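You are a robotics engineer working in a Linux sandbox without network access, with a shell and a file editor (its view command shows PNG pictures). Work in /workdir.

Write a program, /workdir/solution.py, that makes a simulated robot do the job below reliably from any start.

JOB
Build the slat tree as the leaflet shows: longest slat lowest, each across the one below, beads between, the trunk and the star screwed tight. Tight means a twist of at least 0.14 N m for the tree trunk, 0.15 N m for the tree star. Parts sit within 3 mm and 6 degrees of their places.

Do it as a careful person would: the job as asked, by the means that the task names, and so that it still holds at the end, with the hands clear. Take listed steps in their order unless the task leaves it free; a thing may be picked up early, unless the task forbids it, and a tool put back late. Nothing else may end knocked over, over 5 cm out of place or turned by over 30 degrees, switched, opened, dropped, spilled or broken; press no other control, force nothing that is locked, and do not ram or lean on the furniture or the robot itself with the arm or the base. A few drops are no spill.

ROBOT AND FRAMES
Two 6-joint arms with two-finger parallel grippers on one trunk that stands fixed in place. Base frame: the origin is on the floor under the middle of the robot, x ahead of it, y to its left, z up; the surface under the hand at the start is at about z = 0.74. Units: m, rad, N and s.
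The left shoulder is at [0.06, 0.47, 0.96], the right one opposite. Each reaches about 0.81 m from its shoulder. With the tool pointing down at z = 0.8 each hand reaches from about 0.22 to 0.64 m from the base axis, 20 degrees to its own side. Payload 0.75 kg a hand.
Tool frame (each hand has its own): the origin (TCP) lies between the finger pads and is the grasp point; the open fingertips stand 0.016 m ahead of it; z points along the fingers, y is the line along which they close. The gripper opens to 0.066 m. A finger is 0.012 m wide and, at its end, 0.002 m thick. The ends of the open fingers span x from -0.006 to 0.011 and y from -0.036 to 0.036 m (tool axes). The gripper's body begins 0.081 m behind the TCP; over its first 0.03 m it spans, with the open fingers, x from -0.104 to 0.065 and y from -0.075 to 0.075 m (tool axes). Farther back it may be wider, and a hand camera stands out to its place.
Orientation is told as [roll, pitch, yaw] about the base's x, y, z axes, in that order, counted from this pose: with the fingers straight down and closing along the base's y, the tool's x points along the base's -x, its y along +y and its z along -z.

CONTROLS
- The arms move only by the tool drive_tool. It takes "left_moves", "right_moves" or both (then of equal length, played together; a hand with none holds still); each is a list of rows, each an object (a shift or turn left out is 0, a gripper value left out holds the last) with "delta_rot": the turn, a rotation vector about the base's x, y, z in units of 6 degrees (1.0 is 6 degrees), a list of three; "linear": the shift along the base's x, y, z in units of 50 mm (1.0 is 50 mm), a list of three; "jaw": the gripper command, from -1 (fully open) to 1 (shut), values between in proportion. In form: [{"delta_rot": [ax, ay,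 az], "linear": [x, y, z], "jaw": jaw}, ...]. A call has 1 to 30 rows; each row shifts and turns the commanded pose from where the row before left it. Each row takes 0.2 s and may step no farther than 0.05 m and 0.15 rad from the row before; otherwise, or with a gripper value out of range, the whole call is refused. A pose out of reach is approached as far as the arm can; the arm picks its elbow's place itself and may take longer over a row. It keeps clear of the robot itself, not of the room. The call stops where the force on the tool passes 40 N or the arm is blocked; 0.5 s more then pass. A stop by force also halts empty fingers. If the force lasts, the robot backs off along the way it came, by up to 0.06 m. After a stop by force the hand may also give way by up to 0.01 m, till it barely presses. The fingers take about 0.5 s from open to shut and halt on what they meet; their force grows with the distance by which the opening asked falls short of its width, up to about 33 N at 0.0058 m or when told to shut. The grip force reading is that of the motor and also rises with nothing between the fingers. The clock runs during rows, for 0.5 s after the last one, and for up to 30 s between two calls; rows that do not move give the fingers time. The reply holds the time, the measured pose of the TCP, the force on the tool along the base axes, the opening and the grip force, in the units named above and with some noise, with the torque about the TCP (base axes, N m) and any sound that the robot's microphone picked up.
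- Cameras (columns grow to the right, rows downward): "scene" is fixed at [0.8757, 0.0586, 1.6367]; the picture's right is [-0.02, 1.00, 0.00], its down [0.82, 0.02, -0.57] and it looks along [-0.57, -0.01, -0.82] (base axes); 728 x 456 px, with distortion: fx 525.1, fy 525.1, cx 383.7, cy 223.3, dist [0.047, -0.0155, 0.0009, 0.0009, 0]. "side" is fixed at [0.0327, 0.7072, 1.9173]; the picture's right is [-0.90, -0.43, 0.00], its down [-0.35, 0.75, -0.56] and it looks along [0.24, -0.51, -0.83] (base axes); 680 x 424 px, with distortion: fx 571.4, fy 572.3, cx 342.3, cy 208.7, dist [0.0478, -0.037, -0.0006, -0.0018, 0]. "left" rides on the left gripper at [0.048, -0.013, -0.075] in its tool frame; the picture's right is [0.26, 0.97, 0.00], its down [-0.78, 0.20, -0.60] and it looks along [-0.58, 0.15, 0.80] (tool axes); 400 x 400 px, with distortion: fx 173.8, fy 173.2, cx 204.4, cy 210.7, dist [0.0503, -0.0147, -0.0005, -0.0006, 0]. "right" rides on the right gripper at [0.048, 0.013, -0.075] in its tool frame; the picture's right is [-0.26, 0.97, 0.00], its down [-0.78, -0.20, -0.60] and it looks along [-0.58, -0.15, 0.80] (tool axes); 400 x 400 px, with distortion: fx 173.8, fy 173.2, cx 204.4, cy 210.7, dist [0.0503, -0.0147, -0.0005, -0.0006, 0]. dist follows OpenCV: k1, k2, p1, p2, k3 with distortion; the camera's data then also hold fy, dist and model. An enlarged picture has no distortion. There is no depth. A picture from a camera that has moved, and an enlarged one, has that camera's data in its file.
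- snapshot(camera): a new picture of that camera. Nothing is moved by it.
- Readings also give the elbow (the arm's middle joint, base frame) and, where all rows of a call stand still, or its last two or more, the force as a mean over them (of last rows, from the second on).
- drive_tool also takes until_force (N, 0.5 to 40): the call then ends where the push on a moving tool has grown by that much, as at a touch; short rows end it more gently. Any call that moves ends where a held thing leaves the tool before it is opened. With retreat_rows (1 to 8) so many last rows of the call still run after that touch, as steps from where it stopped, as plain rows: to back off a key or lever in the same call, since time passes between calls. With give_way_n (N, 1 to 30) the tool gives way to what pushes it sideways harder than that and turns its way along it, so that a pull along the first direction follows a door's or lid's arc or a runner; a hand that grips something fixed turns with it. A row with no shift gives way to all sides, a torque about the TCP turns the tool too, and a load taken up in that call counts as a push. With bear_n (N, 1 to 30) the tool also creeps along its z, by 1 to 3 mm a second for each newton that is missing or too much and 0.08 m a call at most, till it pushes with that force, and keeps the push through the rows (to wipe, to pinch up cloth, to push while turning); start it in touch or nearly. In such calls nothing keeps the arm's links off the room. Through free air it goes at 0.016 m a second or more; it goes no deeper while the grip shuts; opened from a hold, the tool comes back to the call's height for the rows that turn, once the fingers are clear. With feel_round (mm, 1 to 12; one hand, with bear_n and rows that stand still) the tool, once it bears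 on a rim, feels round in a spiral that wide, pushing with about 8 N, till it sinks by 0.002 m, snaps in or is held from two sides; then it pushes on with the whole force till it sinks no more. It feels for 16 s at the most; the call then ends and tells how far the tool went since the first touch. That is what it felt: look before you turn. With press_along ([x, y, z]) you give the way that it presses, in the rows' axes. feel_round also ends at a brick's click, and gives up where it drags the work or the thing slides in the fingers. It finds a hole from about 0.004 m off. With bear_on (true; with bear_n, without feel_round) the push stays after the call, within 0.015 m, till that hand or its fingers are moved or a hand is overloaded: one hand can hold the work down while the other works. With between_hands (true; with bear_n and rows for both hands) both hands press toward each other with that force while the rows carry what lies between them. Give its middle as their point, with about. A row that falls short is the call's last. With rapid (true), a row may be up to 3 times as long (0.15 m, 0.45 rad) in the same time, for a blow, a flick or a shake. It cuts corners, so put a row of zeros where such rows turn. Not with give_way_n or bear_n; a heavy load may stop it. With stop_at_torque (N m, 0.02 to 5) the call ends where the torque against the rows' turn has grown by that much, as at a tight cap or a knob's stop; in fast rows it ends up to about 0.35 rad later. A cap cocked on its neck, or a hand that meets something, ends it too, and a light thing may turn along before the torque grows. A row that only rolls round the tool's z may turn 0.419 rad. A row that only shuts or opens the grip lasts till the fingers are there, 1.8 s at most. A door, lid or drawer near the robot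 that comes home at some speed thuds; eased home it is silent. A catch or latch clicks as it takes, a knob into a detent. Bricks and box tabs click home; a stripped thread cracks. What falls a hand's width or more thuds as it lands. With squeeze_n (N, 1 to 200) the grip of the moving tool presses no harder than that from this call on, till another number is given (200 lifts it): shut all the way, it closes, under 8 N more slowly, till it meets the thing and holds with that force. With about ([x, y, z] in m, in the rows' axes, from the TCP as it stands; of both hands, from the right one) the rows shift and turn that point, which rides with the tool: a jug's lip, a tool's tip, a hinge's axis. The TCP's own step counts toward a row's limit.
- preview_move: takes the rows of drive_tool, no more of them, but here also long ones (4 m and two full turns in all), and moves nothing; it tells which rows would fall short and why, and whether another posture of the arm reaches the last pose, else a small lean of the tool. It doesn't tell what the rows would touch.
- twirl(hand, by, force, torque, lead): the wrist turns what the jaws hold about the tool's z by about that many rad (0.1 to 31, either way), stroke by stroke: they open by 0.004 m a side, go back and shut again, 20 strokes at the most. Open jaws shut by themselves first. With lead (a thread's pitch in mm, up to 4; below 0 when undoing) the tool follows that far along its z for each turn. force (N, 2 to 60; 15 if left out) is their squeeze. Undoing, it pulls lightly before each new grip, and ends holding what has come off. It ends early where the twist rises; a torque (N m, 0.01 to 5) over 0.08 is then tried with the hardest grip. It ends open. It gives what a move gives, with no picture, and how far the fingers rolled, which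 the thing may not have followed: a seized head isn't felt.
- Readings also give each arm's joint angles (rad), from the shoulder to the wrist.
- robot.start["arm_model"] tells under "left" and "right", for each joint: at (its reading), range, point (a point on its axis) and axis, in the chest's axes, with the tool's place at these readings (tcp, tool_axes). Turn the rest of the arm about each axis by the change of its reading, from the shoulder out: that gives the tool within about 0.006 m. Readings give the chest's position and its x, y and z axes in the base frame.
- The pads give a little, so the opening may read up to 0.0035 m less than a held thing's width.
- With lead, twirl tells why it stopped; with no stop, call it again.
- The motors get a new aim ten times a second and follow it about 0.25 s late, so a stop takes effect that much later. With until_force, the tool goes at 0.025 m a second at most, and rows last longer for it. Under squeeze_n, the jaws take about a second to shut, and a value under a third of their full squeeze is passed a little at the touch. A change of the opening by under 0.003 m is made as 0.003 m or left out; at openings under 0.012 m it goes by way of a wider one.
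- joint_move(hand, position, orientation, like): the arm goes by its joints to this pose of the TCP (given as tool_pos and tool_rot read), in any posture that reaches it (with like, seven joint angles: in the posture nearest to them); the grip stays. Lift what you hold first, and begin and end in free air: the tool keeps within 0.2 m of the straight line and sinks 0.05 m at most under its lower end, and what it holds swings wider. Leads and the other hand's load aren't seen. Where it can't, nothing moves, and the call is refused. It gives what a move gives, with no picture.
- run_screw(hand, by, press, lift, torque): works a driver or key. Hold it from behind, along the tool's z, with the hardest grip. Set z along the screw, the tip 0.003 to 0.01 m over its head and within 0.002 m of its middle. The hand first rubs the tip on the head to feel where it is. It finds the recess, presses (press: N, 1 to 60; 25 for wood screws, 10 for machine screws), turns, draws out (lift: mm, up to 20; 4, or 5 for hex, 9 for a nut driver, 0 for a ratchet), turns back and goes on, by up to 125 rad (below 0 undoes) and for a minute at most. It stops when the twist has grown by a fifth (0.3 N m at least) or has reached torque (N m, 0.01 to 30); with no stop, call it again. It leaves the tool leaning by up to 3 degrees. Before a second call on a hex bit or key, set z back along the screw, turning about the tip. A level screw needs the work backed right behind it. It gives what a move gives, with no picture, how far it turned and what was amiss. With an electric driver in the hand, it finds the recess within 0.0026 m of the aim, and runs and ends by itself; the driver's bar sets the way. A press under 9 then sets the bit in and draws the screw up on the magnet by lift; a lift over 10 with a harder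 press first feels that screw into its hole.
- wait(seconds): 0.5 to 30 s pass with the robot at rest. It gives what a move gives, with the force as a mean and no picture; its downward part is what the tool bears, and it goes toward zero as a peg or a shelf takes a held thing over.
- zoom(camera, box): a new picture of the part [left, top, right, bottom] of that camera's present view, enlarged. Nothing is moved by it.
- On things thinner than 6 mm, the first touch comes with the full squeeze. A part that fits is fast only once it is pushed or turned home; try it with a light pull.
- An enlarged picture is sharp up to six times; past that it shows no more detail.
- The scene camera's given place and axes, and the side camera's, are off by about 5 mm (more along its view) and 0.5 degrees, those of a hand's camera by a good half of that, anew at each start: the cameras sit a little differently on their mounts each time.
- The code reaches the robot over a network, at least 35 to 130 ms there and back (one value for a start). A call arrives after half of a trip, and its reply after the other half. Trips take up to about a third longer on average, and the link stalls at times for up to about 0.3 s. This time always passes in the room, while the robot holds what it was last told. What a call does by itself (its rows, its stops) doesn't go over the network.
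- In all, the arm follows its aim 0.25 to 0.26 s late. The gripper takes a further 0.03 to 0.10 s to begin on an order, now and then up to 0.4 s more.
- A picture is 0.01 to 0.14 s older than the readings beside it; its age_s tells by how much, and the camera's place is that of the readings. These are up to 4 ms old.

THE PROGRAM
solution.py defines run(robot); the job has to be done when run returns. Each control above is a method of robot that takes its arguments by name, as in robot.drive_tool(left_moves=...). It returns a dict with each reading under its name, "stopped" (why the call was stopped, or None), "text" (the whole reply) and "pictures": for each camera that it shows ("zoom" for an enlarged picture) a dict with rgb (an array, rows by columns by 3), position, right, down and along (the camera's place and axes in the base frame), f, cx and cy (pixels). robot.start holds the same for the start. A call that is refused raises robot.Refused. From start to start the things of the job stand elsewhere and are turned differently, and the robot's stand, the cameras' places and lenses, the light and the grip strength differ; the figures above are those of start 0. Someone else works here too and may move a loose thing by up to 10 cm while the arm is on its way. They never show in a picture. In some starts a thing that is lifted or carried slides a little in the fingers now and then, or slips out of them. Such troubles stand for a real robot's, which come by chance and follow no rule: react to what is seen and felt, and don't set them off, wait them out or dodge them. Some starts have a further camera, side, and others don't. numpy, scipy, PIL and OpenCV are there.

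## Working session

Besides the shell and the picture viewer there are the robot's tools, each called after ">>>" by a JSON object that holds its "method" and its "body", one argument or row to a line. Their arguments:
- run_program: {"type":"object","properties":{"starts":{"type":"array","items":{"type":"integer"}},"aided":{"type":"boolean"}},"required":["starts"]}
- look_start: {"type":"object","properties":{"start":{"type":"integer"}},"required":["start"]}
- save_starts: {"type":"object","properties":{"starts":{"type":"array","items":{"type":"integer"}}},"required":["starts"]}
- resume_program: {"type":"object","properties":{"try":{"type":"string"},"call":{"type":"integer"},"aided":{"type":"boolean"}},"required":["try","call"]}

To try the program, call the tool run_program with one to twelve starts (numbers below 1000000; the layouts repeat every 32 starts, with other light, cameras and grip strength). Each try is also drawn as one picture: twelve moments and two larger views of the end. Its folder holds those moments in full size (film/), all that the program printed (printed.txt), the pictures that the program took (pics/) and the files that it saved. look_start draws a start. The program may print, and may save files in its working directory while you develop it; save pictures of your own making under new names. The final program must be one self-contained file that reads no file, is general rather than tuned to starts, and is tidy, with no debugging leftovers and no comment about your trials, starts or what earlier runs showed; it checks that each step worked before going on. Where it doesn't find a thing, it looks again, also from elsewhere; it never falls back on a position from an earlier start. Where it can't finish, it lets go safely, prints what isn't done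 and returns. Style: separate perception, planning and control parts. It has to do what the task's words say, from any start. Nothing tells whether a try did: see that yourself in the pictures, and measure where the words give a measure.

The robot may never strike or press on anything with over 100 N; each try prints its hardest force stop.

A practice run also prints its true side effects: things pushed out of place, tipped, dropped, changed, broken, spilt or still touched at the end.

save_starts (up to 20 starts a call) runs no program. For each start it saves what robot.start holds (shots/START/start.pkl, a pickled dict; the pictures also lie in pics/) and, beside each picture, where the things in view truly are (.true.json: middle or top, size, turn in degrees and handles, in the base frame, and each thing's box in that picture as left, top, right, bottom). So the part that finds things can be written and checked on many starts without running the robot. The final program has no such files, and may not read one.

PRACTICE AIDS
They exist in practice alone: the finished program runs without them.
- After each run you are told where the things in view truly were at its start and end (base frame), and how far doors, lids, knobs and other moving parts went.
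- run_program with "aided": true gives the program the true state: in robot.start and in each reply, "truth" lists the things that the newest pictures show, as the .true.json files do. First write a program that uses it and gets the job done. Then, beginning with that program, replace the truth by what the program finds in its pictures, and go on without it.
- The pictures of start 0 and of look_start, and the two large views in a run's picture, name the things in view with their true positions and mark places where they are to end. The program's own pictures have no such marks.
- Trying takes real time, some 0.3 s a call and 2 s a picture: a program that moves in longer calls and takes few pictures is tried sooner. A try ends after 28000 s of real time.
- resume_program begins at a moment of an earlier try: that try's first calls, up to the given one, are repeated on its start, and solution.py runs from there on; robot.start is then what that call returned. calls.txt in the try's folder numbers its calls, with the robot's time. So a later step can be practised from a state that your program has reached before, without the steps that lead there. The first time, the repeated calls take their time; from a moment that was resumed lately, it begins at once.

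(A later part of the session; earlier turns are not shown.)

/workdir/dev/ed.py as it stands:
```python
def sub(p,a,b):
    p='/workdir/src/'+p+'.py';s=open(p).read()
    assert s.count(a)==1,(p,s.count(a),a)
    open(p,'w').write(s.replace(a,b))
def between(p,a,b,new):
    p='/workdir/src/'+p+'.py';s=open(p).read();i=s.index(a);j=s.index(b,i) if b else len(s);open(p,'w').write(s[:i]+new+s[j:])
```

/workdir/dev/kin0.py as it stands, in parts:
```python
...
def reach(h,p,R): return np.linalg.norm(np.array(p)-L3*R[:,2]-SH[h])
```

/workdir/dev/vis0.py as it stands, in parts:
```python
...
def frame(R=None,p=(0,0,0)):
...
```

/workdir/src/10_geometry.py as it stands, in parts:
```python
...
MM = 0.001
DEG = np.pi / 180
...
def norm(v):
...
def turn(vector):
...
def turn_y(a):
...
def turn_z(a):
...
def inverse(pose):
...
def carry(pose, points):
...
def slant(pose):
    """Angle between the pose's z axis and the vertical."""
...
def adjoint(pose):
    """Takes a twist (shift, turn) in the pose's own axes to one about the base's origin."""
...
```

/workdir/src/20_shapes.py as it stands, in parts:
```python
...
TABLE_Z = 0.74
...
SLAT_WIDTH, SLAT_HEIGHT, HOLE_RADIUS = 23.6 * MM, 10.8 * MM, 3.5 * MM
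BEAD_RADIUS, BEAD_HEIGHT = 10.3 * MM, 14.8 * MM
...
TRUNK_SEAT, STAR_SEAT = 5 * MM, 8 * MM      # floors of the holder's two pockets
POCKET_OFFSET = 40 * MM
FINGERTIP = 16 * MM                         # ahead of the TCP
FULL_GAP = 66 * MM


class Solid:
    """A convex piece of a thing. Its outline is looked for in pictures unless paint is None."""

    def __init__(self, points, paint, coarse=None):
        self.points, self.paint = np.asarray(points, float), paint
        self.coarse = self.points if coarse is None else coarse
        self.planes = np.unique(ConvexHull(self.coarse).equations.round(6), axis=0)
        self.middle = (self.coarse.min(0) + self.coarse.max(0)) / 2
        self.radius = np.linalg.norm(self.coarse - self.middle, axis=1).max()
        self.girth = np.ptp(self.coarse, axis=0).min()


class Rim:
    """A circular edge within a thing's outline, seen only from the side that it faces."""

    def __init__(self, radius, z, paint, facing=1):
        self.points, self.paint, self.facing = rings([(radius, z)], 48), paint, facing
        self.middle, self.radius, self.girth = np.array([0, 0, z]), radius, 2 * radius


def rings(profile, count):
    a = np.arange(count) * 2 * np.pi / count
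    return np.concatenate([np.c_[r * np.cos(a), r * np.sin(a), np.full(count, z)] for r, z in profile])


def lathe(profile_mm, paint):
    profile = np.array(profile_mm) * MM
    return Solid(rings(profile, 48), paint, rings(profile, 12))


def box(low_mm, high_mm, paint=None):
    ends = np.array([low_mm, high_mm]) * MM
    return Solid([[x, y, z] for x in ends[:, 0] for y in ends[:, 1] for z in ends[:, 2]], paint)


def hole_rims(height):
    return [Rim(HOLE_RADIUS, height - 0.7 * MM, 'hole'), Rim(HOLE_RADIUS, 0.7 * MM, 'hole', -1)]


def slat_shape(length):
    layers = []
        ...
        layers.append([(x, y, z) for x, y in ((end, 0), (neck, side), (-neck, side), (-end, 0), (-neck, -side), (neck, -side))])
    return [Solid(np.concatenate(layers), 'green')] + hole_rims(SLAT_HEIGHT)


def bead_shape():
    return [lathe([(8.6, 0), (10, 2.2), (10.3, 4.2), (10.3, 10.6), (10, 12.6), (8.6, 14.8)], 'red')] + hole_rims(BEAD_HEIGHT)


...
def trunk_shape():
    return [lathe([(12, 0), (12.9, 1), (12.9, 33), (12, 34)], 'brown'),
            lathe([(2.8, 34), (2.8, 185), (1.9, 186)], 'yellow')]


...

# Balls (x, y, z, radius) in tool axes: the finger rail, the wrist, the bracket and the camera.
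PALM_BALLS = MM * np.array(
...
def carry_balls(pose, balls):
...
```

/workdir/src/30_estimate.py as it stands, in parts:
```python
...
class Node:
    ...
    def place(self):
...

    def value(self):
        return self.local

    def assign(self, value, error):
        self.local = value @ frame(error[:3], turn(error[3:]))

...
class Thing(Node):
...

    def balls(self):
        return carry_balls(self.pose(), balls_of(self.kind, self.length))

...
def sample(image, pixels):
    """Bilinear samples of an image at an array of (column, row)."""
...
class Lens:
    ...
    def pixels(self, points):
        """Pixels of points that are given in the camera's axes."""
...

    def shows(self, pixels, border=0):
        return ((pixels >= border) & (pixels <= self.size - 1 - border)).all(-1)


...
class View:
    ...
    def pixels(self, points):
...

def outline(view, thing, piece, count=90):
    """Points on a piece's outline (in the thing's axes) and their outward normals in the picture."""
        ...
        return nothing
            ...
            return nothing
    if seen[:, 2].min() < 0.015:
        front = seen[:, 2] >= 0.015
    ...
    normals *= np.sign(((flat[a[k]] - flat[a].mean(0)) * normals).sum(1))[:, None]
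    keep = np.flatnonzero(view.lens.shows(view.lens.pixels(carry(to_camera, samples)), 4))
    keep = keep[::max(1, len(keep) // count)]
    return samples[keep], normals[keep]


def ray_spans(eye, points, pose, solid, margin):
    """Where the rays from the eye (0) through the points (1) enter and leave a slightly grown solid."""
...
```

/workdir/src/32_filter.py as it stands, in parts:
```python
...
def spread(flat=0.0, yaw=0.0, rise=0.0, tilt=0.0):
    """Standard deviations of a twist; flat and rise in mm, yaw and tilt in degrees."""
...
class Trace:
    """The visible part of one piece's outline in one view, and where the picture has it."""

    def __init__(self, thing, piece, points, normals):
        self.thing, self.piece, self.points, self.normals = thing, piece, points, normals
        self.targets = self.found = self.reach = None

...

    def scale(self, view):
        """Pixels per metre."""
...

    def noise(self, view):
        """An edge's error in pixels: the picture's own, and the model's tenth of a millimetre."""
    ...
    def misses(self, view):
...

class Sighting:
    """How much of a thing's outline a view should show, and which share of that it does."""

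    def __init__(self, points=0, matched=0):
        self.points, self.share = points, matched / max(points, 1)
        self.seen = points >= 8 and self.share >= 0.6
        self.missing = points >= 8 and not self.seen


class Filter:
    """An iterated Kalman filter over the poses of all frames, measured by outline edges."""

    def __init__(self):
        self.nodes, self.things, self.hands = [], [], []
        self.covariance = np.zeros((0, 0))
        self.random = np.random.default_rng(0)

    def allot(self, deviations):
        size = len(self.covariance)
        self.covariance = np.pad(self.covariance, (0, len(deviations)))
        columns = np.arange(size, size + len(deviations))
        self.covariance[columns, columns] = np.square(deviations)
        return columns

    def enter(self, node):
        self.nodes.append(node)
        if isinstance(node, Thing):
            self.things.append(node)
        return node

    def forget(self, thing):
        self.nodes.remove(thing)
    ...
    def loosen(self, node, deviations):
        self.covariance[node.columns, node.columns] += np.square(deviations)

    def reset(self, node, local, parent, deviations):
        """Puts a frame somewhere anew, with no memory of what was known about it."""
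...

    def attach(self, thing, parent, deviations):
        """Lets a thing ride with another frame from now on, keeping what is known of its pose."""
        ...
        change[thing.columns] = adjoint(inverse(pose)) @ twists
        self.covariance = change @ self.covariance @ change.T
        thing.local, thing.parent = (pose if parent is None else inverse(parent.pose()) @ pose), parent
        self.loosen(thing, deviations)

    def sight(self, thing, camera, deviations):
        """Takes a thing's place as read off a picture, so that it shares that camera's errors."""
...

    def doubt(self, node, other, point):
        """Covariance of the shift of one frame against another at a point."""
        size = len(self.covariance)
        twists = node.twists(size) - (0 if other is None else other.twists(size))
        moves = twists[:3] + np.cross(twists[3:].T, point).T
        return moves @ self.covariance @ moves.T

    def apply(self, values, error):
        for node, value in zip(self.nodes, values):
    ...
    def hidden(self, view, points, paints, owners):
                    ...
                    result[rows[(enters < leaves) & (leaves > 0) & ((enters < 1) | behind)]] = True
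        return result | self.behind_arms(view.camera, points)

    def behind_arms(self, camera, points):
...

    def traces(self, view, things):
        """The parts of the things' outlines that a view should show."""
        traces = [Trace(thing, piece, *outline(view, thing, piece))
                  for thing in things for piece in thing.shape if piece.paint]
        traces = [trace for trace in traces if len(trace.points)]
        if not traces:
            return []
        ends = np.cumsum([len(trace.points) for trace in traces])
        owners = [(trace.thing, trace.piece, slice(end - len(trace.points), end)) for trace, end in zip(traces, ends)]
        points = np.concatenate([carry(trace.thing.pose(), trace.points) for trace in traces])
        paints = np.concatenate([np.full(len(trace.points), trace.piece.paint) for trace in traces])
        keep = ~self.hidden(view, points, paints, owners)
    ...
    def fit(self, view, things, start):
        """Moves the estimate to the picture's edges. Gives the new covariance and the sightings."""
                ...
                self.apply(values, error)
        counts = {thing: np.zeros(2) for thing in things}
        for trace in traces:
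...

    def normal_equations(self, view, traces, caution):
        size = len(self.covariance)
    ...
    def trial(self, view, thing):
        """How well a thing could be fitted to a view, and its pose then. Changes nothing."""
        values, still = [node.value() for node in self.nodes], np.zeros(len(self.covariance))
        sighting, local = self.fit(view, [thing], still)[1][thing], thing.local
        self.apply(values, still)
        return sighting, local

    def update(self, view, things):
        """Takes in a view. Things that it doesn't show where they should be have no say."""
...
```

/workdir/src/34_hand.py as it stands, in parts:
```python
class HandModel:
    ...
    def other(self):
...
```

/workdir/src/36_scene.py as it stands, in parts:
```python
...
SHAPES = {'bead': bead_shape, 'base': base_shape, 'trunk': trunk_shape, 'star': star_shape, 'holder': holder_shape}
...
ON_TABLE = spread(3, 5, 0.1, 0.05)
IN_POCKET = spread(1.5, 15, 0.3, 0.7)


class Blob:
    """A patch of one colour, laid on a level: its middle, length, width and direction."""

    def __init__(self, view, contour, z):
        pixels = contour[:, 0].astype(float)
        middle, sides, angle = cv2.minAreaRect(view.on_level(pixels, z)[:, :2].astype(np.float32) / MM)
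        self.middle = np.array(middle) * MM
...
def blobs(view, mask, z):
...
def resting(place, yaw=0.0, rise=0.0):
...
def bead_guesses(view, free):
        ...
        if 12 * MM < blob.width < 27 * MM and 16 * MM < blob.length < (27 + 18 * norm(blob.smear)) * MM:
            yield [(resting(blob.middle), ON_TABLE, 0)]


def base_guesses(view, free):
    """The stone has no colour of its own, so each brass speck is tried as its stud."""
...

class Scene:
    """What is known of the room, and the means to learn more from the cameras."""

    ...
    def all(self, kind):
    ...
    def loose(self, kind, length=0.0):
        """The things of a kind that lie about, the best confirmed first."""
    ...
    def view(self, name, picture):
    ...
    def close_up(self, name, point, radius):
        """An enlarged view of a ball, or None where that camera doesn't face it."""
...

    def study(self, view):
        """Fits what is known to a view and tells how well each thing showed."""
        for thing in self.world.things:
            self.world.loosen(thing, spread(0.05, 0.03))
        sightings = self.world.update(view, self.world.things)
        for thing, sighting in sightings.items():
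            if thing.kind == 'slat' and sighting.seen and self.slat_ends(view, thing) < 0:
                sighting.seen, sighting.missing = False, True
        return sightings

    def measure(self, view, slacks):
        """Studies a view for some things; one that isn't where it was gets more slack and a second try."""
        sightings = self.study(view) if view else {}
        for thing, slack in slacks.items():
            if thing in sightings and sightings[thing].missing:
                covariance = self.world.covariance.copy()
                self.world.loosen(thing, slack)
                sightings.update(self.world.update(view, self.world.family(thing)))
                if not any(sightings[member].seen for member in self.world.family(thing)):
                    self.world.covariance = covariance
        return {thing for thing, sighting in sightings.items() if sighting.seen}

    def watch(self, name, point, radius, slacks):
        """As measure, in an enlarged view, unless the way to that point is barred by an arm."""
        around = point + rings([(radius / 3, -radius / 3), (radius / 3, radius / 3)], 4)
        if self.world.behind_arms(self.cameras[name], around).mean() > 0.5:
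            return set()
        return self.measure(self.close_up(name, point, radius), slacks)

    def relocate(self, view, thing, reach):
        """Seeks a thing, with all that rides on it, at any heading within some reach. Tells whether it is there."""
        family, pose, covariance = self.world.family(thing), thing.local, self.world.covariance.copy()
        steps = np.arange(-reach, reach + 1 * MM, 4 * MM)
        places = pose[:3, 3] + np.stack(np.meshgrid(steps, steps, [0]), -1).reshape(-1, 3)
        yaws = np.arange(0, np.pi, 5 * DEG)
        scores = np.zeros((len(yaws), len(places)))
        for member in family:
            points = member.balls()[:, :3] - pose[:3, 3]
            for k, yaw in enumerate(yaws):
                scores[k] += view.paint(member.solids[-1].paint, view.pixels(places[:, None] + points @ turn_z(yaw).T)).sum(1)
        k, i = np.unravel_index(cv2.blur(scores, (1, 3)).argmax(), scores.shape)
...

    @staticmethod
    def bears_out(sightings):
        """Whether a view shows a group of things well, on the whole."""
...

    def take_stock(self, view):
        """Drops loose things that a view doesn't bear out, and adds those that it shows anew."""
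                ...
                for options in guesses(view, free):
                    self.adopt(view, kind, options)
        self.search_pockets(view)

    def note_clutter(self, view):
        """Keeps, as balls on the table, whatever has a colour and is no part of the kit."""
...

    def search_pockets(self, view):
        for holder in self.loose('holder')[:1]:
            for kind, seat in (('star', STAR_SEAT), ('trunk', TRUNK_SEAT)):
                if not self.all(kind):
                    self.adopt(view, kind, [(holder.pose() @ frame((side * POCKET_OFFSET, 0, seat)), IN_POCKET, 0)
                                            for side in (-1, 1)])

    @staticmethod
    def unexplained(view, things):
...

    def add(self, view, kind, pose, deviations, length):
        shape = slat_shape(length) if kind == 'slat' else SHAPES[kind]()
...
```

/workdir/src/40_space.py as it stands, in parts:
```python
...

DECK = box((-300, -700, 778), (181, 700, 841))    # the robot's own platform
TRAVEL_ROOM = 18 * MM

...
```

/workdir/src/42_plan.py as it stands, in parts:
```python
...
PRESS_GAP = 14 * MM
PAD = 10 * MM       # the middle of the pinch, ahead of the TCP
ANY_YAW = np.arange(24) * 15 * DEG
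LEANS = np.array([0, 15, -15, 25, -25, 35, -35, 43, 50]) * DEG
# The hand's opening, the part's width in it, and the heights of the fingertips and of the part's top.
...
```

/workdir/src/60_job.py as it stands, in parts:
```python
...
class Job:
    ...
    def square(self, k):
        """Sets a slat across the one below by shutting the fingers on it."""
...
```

```bash
cd /workdir/dev; cat > e1.py <<'E'
from ed import *
# ---- shapes
sub('20_shapes','''FULL_GAP = 66 * MM
''','''PAD = 10 * MM                               # the middle of the pinch, ahead of the TCP
FULL_GAP = 66 * MM
''')
between('20_shapes','class Solid:','def rings(','''class Solid:
    """A convex piece of a thing. Its outline is looked for in pictures unless paint is None."""

    def __init__(self, points, paint, coarse=None, waist=(0, -np.inf, np.inf)):
        """The waist is an axis and two bounds on it, beyond which lie the ends of a long thing."""
        self.points, self.paint, self.waist = np.asarray(points, float), paint, waist
        self.coarse = self.points if coarse is None else coarse
        self.planes = np.unique(ConvexHull(self.coarse).equations.round(6), axis=0)
        self.middle = (self.coarse.min(0) + self.coarse.max(0)) / 2
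        self.radius = np.linalg.norm(self.coarse - self.middle, axis=1).max()
        self.girth = np.ptp(self.coarse, axis=0).min()

    def stretches(self, points, eye, pixel):
        """Masks that split outline points, each with whether it is a landmark."""
        axis, low, high = self.waist
        below, above = points[:, axis] < low, points[:, axis] > high
        return [(~below & ~above, False), (below, True), (above, True)]


class Rim:
    """A circular edge within a thing's outline, seen only from the side that it faces."""

    def __init__(self, radius, z, paint, facing=1):
        self.points, self.paint, self.facing = rings([(radius, z)], 48), paint, facing
        self.middle, self.radius, self.girth = np.array([0, 0, z]), radius, 2 * radius

    def faces(self, eye, pixel):
        return self.facing * (eye - self.middle)[2] > 0.4 * norm(eye - self.middle) and self.radius > 5 * pixel

    def stretches(self, points, eye, pixel):
        return [(np.full(len(points), self.faces(eye, pixel)), False)]


class Mouth(Rim):
    """One end of a hole: dark within (paint 'hole'), or bounding the paint where one sees right through."""

    def __init__(self, z, other_z, paint):
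        super().__init__(HOLE_RADIUS, z, paint, np.sign(z - other_z))
        self.other_z = other_z

    def stretches(self, points, eye, pixel):
        share = (self.other_z - eye[2]) / (self.middle[2] - eye[2] + 1e-9)
        room = self.radius - np.linalg.norm(eye[:2] + share * (points - eye)[:, :2], axis=1)
        return [((room < 0) & self.faces(eye, pixel) if self.paint == 'hole' else room > max(4 * pixel, 0.3 * MM), True)]


''')
sub('20_shapes','''def lathe(profile_mm, paint):
    profile = np.array(profile_mm) * MM
    return Solid(rings(profile, 48), paint, rings(profile, 12))''','''def lathe(profile_mm, paint, waist_mm=(-np.inf, np.inf)):
    profile = np.array(profile_mm) * MM
    return Solid(rings(profile, 48), paint, rings(profile, 12), (2, *np.multiply(waist_mm, MM)))''')
between('20_shapes','def hole_rims','def slat_shape','''def hole(height, paint):
    ends = 0.7 * MM, height - 0.7 * MM
    return [Mouth(z, other_z, look) for z, other_z in (ends, ends[::-1]) for look in ('hole', paint)]


''')
sub('20_shapes',"    return [Solid(np.concatenate(layers), 'green')] + hole_rims(SLAT_HEIGHT)","    return [Solid(np.concatenate(layers), 'green', waist=(0, 10 * MM - length / 2, length / 2 - 10 * MM))] + hole(SLAT_HEIGHT, 'green')")
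sub('20_shapes',"'red')] + hole_rims(BEAD_HEIGHT)","'red')] + hole(BEAD_HEIGHT, 'red')")
sub('20_shapes',"(12, 34)], 'brown'),","(12, 34)], 'brown', (35, np.inf)),")
sub('20_shapes',"(1.9, 186)], 'yellow')]","(1.9, 186)], 'yellow', (0, 184.5))]")
sub('20_shapes','''# Balls (x, y, z, radius) in tool axes''','''DECK = box((-300, -700, 778), (181, 700, 841))    # the robot's own platform, in the base frame

# Balls (x, y, z, radius) in tool axes''')
sub('40_space','''DECK = box((-300, -700, 778), (181, 700, 841))    # the robot's own platform
''','')
sub('42_plan','''PAD = 10 * MM       # the middle of the pinch, ahead of the TCP
''','')
# ---- estimate
sub('30_estimate','''    def value(self):
        return self.local

    def assign(self, value, error):
        self.local = value @''','''    def pivot(self):
        """The frame, in its own axes, in which it is apt to shift and turn."""
        return np.eye(4)

    def value(self):
        return self.local

    def assign(self, value, error):
        self.local = value @''')
sub('30_estimate','''    def balls(self):
        return carry_balls(self.pose()''','''    def mounted(self):
        return isinstance(self.parent, Thing)

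    def held(self):
        return self.parent is not None and not self.mounted()

    def lying(self):
        return slant(self.pose()) > 45 * DEG

    def pivot(self):
        if self.held():
            return inverse(self.local) @ frame((0, 0, PAD))
        return frame(axes=self.local[:3, :3].T)

    def balls(self):
        return carry_balls(self.pose()''')
between('30_estimate','def outline(','    if seen[:, 2].min() < 0.015:','''def outline(view, thing, piece):
    """Points on a piece's outline (in the thing's axes) and their normals in the picture, away from the paint."""
    nothing = np.zeros((0, 3)), np.zeros((0, 2))
    to_camera = inverse(view.camera.pose()) @ thing.pose()
    points, seen = piece.points, carry(to_camera, piece.points)
    if seen[:, 2].max() < 0.02 or (isinstance(piece, Rim) and piece.radius * view.lens.focal[0] < 3 * seen[0, 2]):
        return nothing
''')
sub('30_estimate','''    keep = np.flatnonzero(view.lens.shows(view.lens.pixels(carry(to_camera, samples)), 4))
    keep = keep[::max(1, len(keep) // count)]
    return samples[keep], normals[keep]''','''    keep = view.lens.shows(view.lens.pixels(carry(to_camera, samples)), 4)
    return samples[keep], normals[keep] * (-1 if isinstance(piece, Mouth) and piece.paint != 'hole' else 1)''')
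# ---- filter
sub('32_filter','''    """The visible part of one piece's outline in one view, and where the picture has it."""

    def __init__(self, thing, piece, points, normals):
        self.thing, self.piece, self.points, self.normals = thing, piece, points, normals
''','''    """A visible stretch of one piece's outline in one view, and where the picture has it."""

    def __init__(self, thing, piece, points, normals, landmark):
        every = max(1, len(points) // (30 if landmark else 70))
        self.thing, self.piece, self.points, self.normals, self.landmark = thing, piece, points[::every], normals[::every], landmark
''')
between('32_filter','class Sighting:','class Filter:','''class Sighting:
    """How much of a thing's outline a view should show, and which share of that it does.

    Straight edges fit wherever a long thing is along its length, so there a landmark has to fit too: an end or the hole.
    """

    def __init__(self, view, thing, traces):
        slides = not thing.mounted() if thing.kind == 'slat' else thing.kind == 'trunk' and thing.held()
        self.points, self.ends, self.merit, matched, landmarks = 0, 0, 0, 0, []
        for trace in traces:
            good = trace.found & (np.abs(trace.misses(view)) < 1.2 + 1.2 * trace.noise(view))
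            self.merit += 2 * good.sum() - len(good)
            if trace.landmark and len(good) >= 6 and (slides or (thing.kind == 'bead' and not thing.mounted())):
                landmarks.append(good.mean() > 0.35)
            if not isinstance(trace.piece, Mouth):
                too_thin = trace.piece.girth < min(8 * MM, 4.5 / trace.scale(view))      # so its colour may not show
                self.points += good.sum() + (~good).sum() * (0.25 if too_thin else 1)
                self.ends += trace.landmark and good.mean() >= 0.5
                matched += good.sum()
        self.share = min(matched / max(self.points, 1), 0.5 if landmarks and not any(landmarks) else 1)
        self.missing = self.points >= 8 and self.share < 0.6
        self.seen = self.points >= 8 and not self.missing and (any(landmarks) or not slides)
        self.amiss = self.missing or not all(landmarks)


def verdict(sightings):
    """1 where a view bears out a group of things on the whole, -1 where it doesn't, 0 where it can't tell."""
    return int(np.sign(sum(sighting.points * (int(sighting.seen) - int(sighting.missing)) for sighting in sightings)))


''')
sub('32_filter','''        self.covariance[node.columns, node.columns] += np.square(deviations)

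    def reset''','''        twists = adjoint(node.pivot()) * deviations
        self.covariance[np.ix_(node.columns, node.columns)] += twists @ twists.T

    def state(self):
        return [node.value() for node in self.nodes], self.covariance.copy()

    def restore(self, state):
        values, self.covariance = state
        self.apply(values, np.zeros(len(self.covariance)))

    def reset''')
between('32_filter','    def attach(','    def sight(','')
sub('32_filter','def sight(self, thing, camera, deviations):','def sight(self, thing, camera):')
sub('32_filter','''        self.covariance = change @ self.covariance @ change.T
        self.loosen(thing, deviations)

    def doubt''','''        self.covariance = change @ self.covariance @ change.T

    def doubt''')
between('32_filter','    def doubt(','    def apply(','''    def doubt(self, node, other, point):
        """The level direction in which the place of one frame against another is least certain."""
        size = len(self.covariance)
        twists = node.twists(size) - other.twists(size)
        moves = (twists[:3] + np.cross(twists[3:].T, point).T)[:2]
        return np.r_[np.linalg.eigh(moves @ self.covariance @ moves.T)[1][:, 1], 0]

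''')
sub('32_filter','''        return result | self.behind_arms(view.camera, points)
''','''        enters, leaves = ray_spans(eye, points, np.eye(4), DECK, 2 * MM)
        return result | ((enters < leaves) & (leaves > 0) & (enters < 1)) | self.behind_arms(view.camera, points)
''')
between('32_filter','    def shows(','        if not traces:','''    def traces(self, view, things):
        """The stretches of the things' outlines that a view should show."""
        traces = []
        for thing in things:
            eye = carry(inverse(thing.pose()), view.camera.place())
            for piece in thing.shape:
                points, normals = outline(view, thing, piece) if piece.paint else ([], [])
                if len(points):
                    stretches = piece.stretches(points, eye, norm(eye - piece.middle) / view.lens.focal[0])
                    traces += [Trace(thing, piece, points[mask], normals[mask], landmark) for mask, landmark in stretches if mask.any()]
''')
between('32_filter','        counts = {thing: np.zeros(2)','    def normal_equations','''        sightings = {thing: Sighting(view, thing, [trace for trace in traces if trace.thing is thing]) for thing in things}
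        return (covariance + covariance.T) / 2, sightings

''')
sub('32_filter','''        values, still = [node.value() for node in self.nodes], np.zeros(len(self.covariance))
        sighting, local = self.fit(view, [thing], still)[1][thing], thing.local
        self.apply(values, still)
        return sighting, local''','''        state = self.state()
        sighting, local = self.fit(view, [thing], np.zeros(len(self.covariance)))[1][thing], thing.local
        self.restore(state)
        return sighting, local''')
sub('32_filter','''        values, still = [node.value() for node in self.nodes], np.zeros(len(self.covariance))
        sightings, things = {}, list(things)''','''        state, sightings, things = self.state(), {}, list(things)''')
sub('32_filter','''            self.apply(values, still)
            worst''','''            self.restore(state)
            worst''')
# ---- scene
sub('36_scene','''IN_POCKET = spread(1.5, 15, 0.3, 0.7)
''','''IN_POCKET = spread(1.5, 15, 0.3, 0.7)
ON_PIN = spread(0.3, 10, 1.5, 0.7)
ASTRAY = spread(3, 12, 1, 1)
SLID = np.r_[np.array([3, 0.3, 3]) * MM, np.array([0.5, 8.0, 0.5]) * DEG]       # between the pads, in tool axes
# A part that lies on its side, its underside facing along x.
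ON_SIDE = {'bead': frame((BEAD_HEIGHT / 2, 0, BEAD_RADIUS), turn_y(-90 * DEG)),
           'trunk': frame((93 * MM, 0, 15 * MM), turn_y(-94 * DEG)),
           'star': frame((33 * MM, 0, 11 * MM), turn_y(-95 * DEG) @ turn_z(90 * DEG))}
''')
sub('36_scene','''            yield [(resting(blob.middle), ON_TABLE, 0)]


def base_guesses''','''            yield [(resting(blob.middle), ON_TABLE, 0)] + [
                (resting(blob.middle - 3 * MM * blob.smear, yaw) @ ON_SIDE['bead'], spread(3, 15, 0.1), 0) for yaw in np.arange(6) * 30 * DEG]


def base_guesses''')
sub('36_scene','''class Scene:
''','''def best_by_colour(view, pieces, pose, reach, span):
    """Shifts a pose within a reach and turns it within a span, till its solids lie best on their colours."""
    steps = np.arange(-reach, reach + 1 * MM, 4 * MM)
    places = pose[:3, 3] + np.stack(np.meshgrid(steps, steps, [0]), -1).reshape(-1, 3)
    yaws = np.arange(0, span, 5 * DEG)
    scores = np.zeros((len(yaws), len(places)))
    blur = 2.5 * MM * view.lens.focal[0] / norm(pose[:3, 3] - view.camera.place())
    for solid, solid_pose in pieces:
        corners = solid.coarse[np.linspace(0, len(solid.coarse) - 1, 8).astype(int)]
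        points = carry(solid_pose, solid.middle + 0.7 * (corners - solid.middle)) - pose[:3, 3]
        paint = cv2.GaussianBlur(view.maps[solid.paint], (0, 0), blur)
        for k, yaw in enumerate(yaws):
            scores[k] += sample(paint, view.pixels(places[:, None] + points @ turn_z(yaw).T)).sum(1)
    k, i = np.unravel_index(scores.argmax(), scores.shape)
    return frame(places[i], turn_z(yaws[k]) @ pose[:3, :3])


def stray_guesses(view, free, kind):
    """The star or the trunk out of its pocket, standing or lying where there is yellow."""
    solids = SHAPES[kind]()
    for attitude, height in ((np.eye(4), solids[-1].middle[2]), (ON_SIDE[kind], 7 * MM)):
        for blob in blobs(view, (view.maps['yellow'] > 0.4) & free, TABLE_Z + height):
            if (18 * MM < blob.width < 65 * MM and 35 * MM < blob.length < 0.12) if kind == 'star' else blob.length > 8 * blob.width > 0.02:
                middle = resting(blob.middle)
                best = best_by_colour(view, [(solid, middle @ attitude) for solid in solids], middle, 36 * MM, 2 * np.pi)
                yield [(best @ attitude, ASTRAY, 0)]


class Scene:
''')
between('36_scene','    def study(','    def take_stock','''    def study(self, view):
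        """Fits what is known to a view and tells how well each thing showed."""
        for thing in self.world.things:
            self.world.loosen(thing, spread(0.05, 0.03))
        return self.world.update(view, self.world.things)

    def measure(self, view, *wanted):
        """Studies a view and gives the verdict on each thing with what rides on it.

        Loads, and wanted things with all that they are joined to, get slack and further tries if they are amiss.
        """
        if view is None:
            return dict.fromkeys(self.world.things, 0)
        sightings = self.study(view)
        for thing in self.world.things:
            family = self.world.family(thing)
            slacks = [SLID / 3, SLID, 3 * SLID] if thing.held() else [ON_PIN] if thing.mounted() else [spread(5, 5)]
            for slack in slacks if thing.held() or thing.root() in [other.root() for other in wanted] else []:
                if sightings[thing].amiss or verdict(sightings[member] for member in family) < 0:
                    state = self.world.state()
                    self.world.loosen(thing, slack)
                    again = self.world.update(view, family)
                    if verdict(again.values()) > 0 and sum(again[member].merit - sightings[member].merit for member in family) > 0:
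                        sightings.update(again)
                    else:
                        self.world.restore(state)
        return {thing: verdict(sightings[member] for member in self.world.family(thing)) for thing in self.world.things}

    def watch(self, names, point, radius, *wanted):
        """As measure, in enlarged views of the cameras whose way to a point isn't barred by an arm."""
        around, verdicts = point + rings([(radius / 3, -radius / 3), (radius / 3, radius / 3)], 4), [dict.fromkeys(self.world.things, 0)]
        for name in names:
            if self.world.behind_arms(self.cameras[name], around).mean() <= 0.5:
                verdicts.append(self.measure(self.close_up(name, point, radius), *wanted))
        return {thing: max(one[thing] for one in verdicts) or min(one[thing] for one in verdicts) for thing in self.world.things}

    def relocate(self, view, thing, reach):
        """Seeks a thing, with all that rides on it, at any heading within some reach. Tells whether it is there."""
        family, state = self.world.family(thing), self.world.state()
        pieces = [(solid, member.pose()) for member in family for solid in member.solids if solid.paint != 'stone']
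        self.world.reset(thing, best_by_colour(view, pieces, thing.local, reach, np.pi), None, ON_TABLE)
        found = verdict(self.world.update(view, family).values()) > 0
        if not found:
            self.world.restore(state)
        return found

''')
between('36_scene','        self.search_pockets(view)\n','    def note_clutter','''        for holder in self.loose('holder')[:1]:
            for kind, seat in (('star', STAR_SEAT), ('trunk', TRUNK_SEAT)):
                pockets = [(holder.pose() @ frame((side * POCKET_OFFSET, 0, seat)), IN_POCKET, 0) for side in (-1, 1)]
                if not self.all(kind) and not self.adopt(view, kind, pockets, least=0.55) and holder.credit > 2:
                    any(self.adopt(view, kind, options) for options in stray_guesses(view, free, kind))

''')
sub('36_scene',"                    self.adopt(view, kind, options)\n        for holder","                    self.adopt(view, kind, options, least=0.55 if kind == 'holder' else 0.7)\n        for holder")
between('36_scene','    def search_pockets','    @staticmethod\n    def unexplained','')
between('36_scene','    def add(self',None,'''    def add(self, view, kind, parent, pose, deviations, length):
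        shape = slat_shape(length) if kind == 'slat' else SHAPES[kind]()
        thing = self.world.enter(Thing(kind, shape, self.world.allot(np.zeros(6)), pose, parent, length))
        if parent is None:
            self.world.sight(thing, view.camera)
        self.world.loosen(thing, deviations)
        return thing

    def adopt(self, view, kind, options, parent=None, least=0.7):
        """Tries guesses at one thing, each a pose, its spread and a length. Keeps and gives the best, if any fits."""
        best = None
        for pose, deviations, length in options:
            thing = self.add(view, kind, parent, pose, deviations, length)
            sighting, thing.local = self.world.trial(view, thing)
            share = sighting.share - 0.08 * thing.lying()
            if sighting.points >= 12 and share > least and (kind != 'slat' or thing.mounted() or sighting.ends == 2):
                best, least = (thing.local, deviations, length), share
            self.world.forget(thing)
            if least > 0.92:
                break
        if best is None:
            return None
        thing = self.add(view, kind, parent, *best)
        thing.witnesses.add(view.camera)
        self.world.update(view, [thing])
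        return thing
''')
sub('30_estimate','''    def lying(self):''','''    def root(self):
        return self.parent.root() if self.mounted() else self

    def lying(self):''')
E
python e1.py
```

```text
(no output)
```

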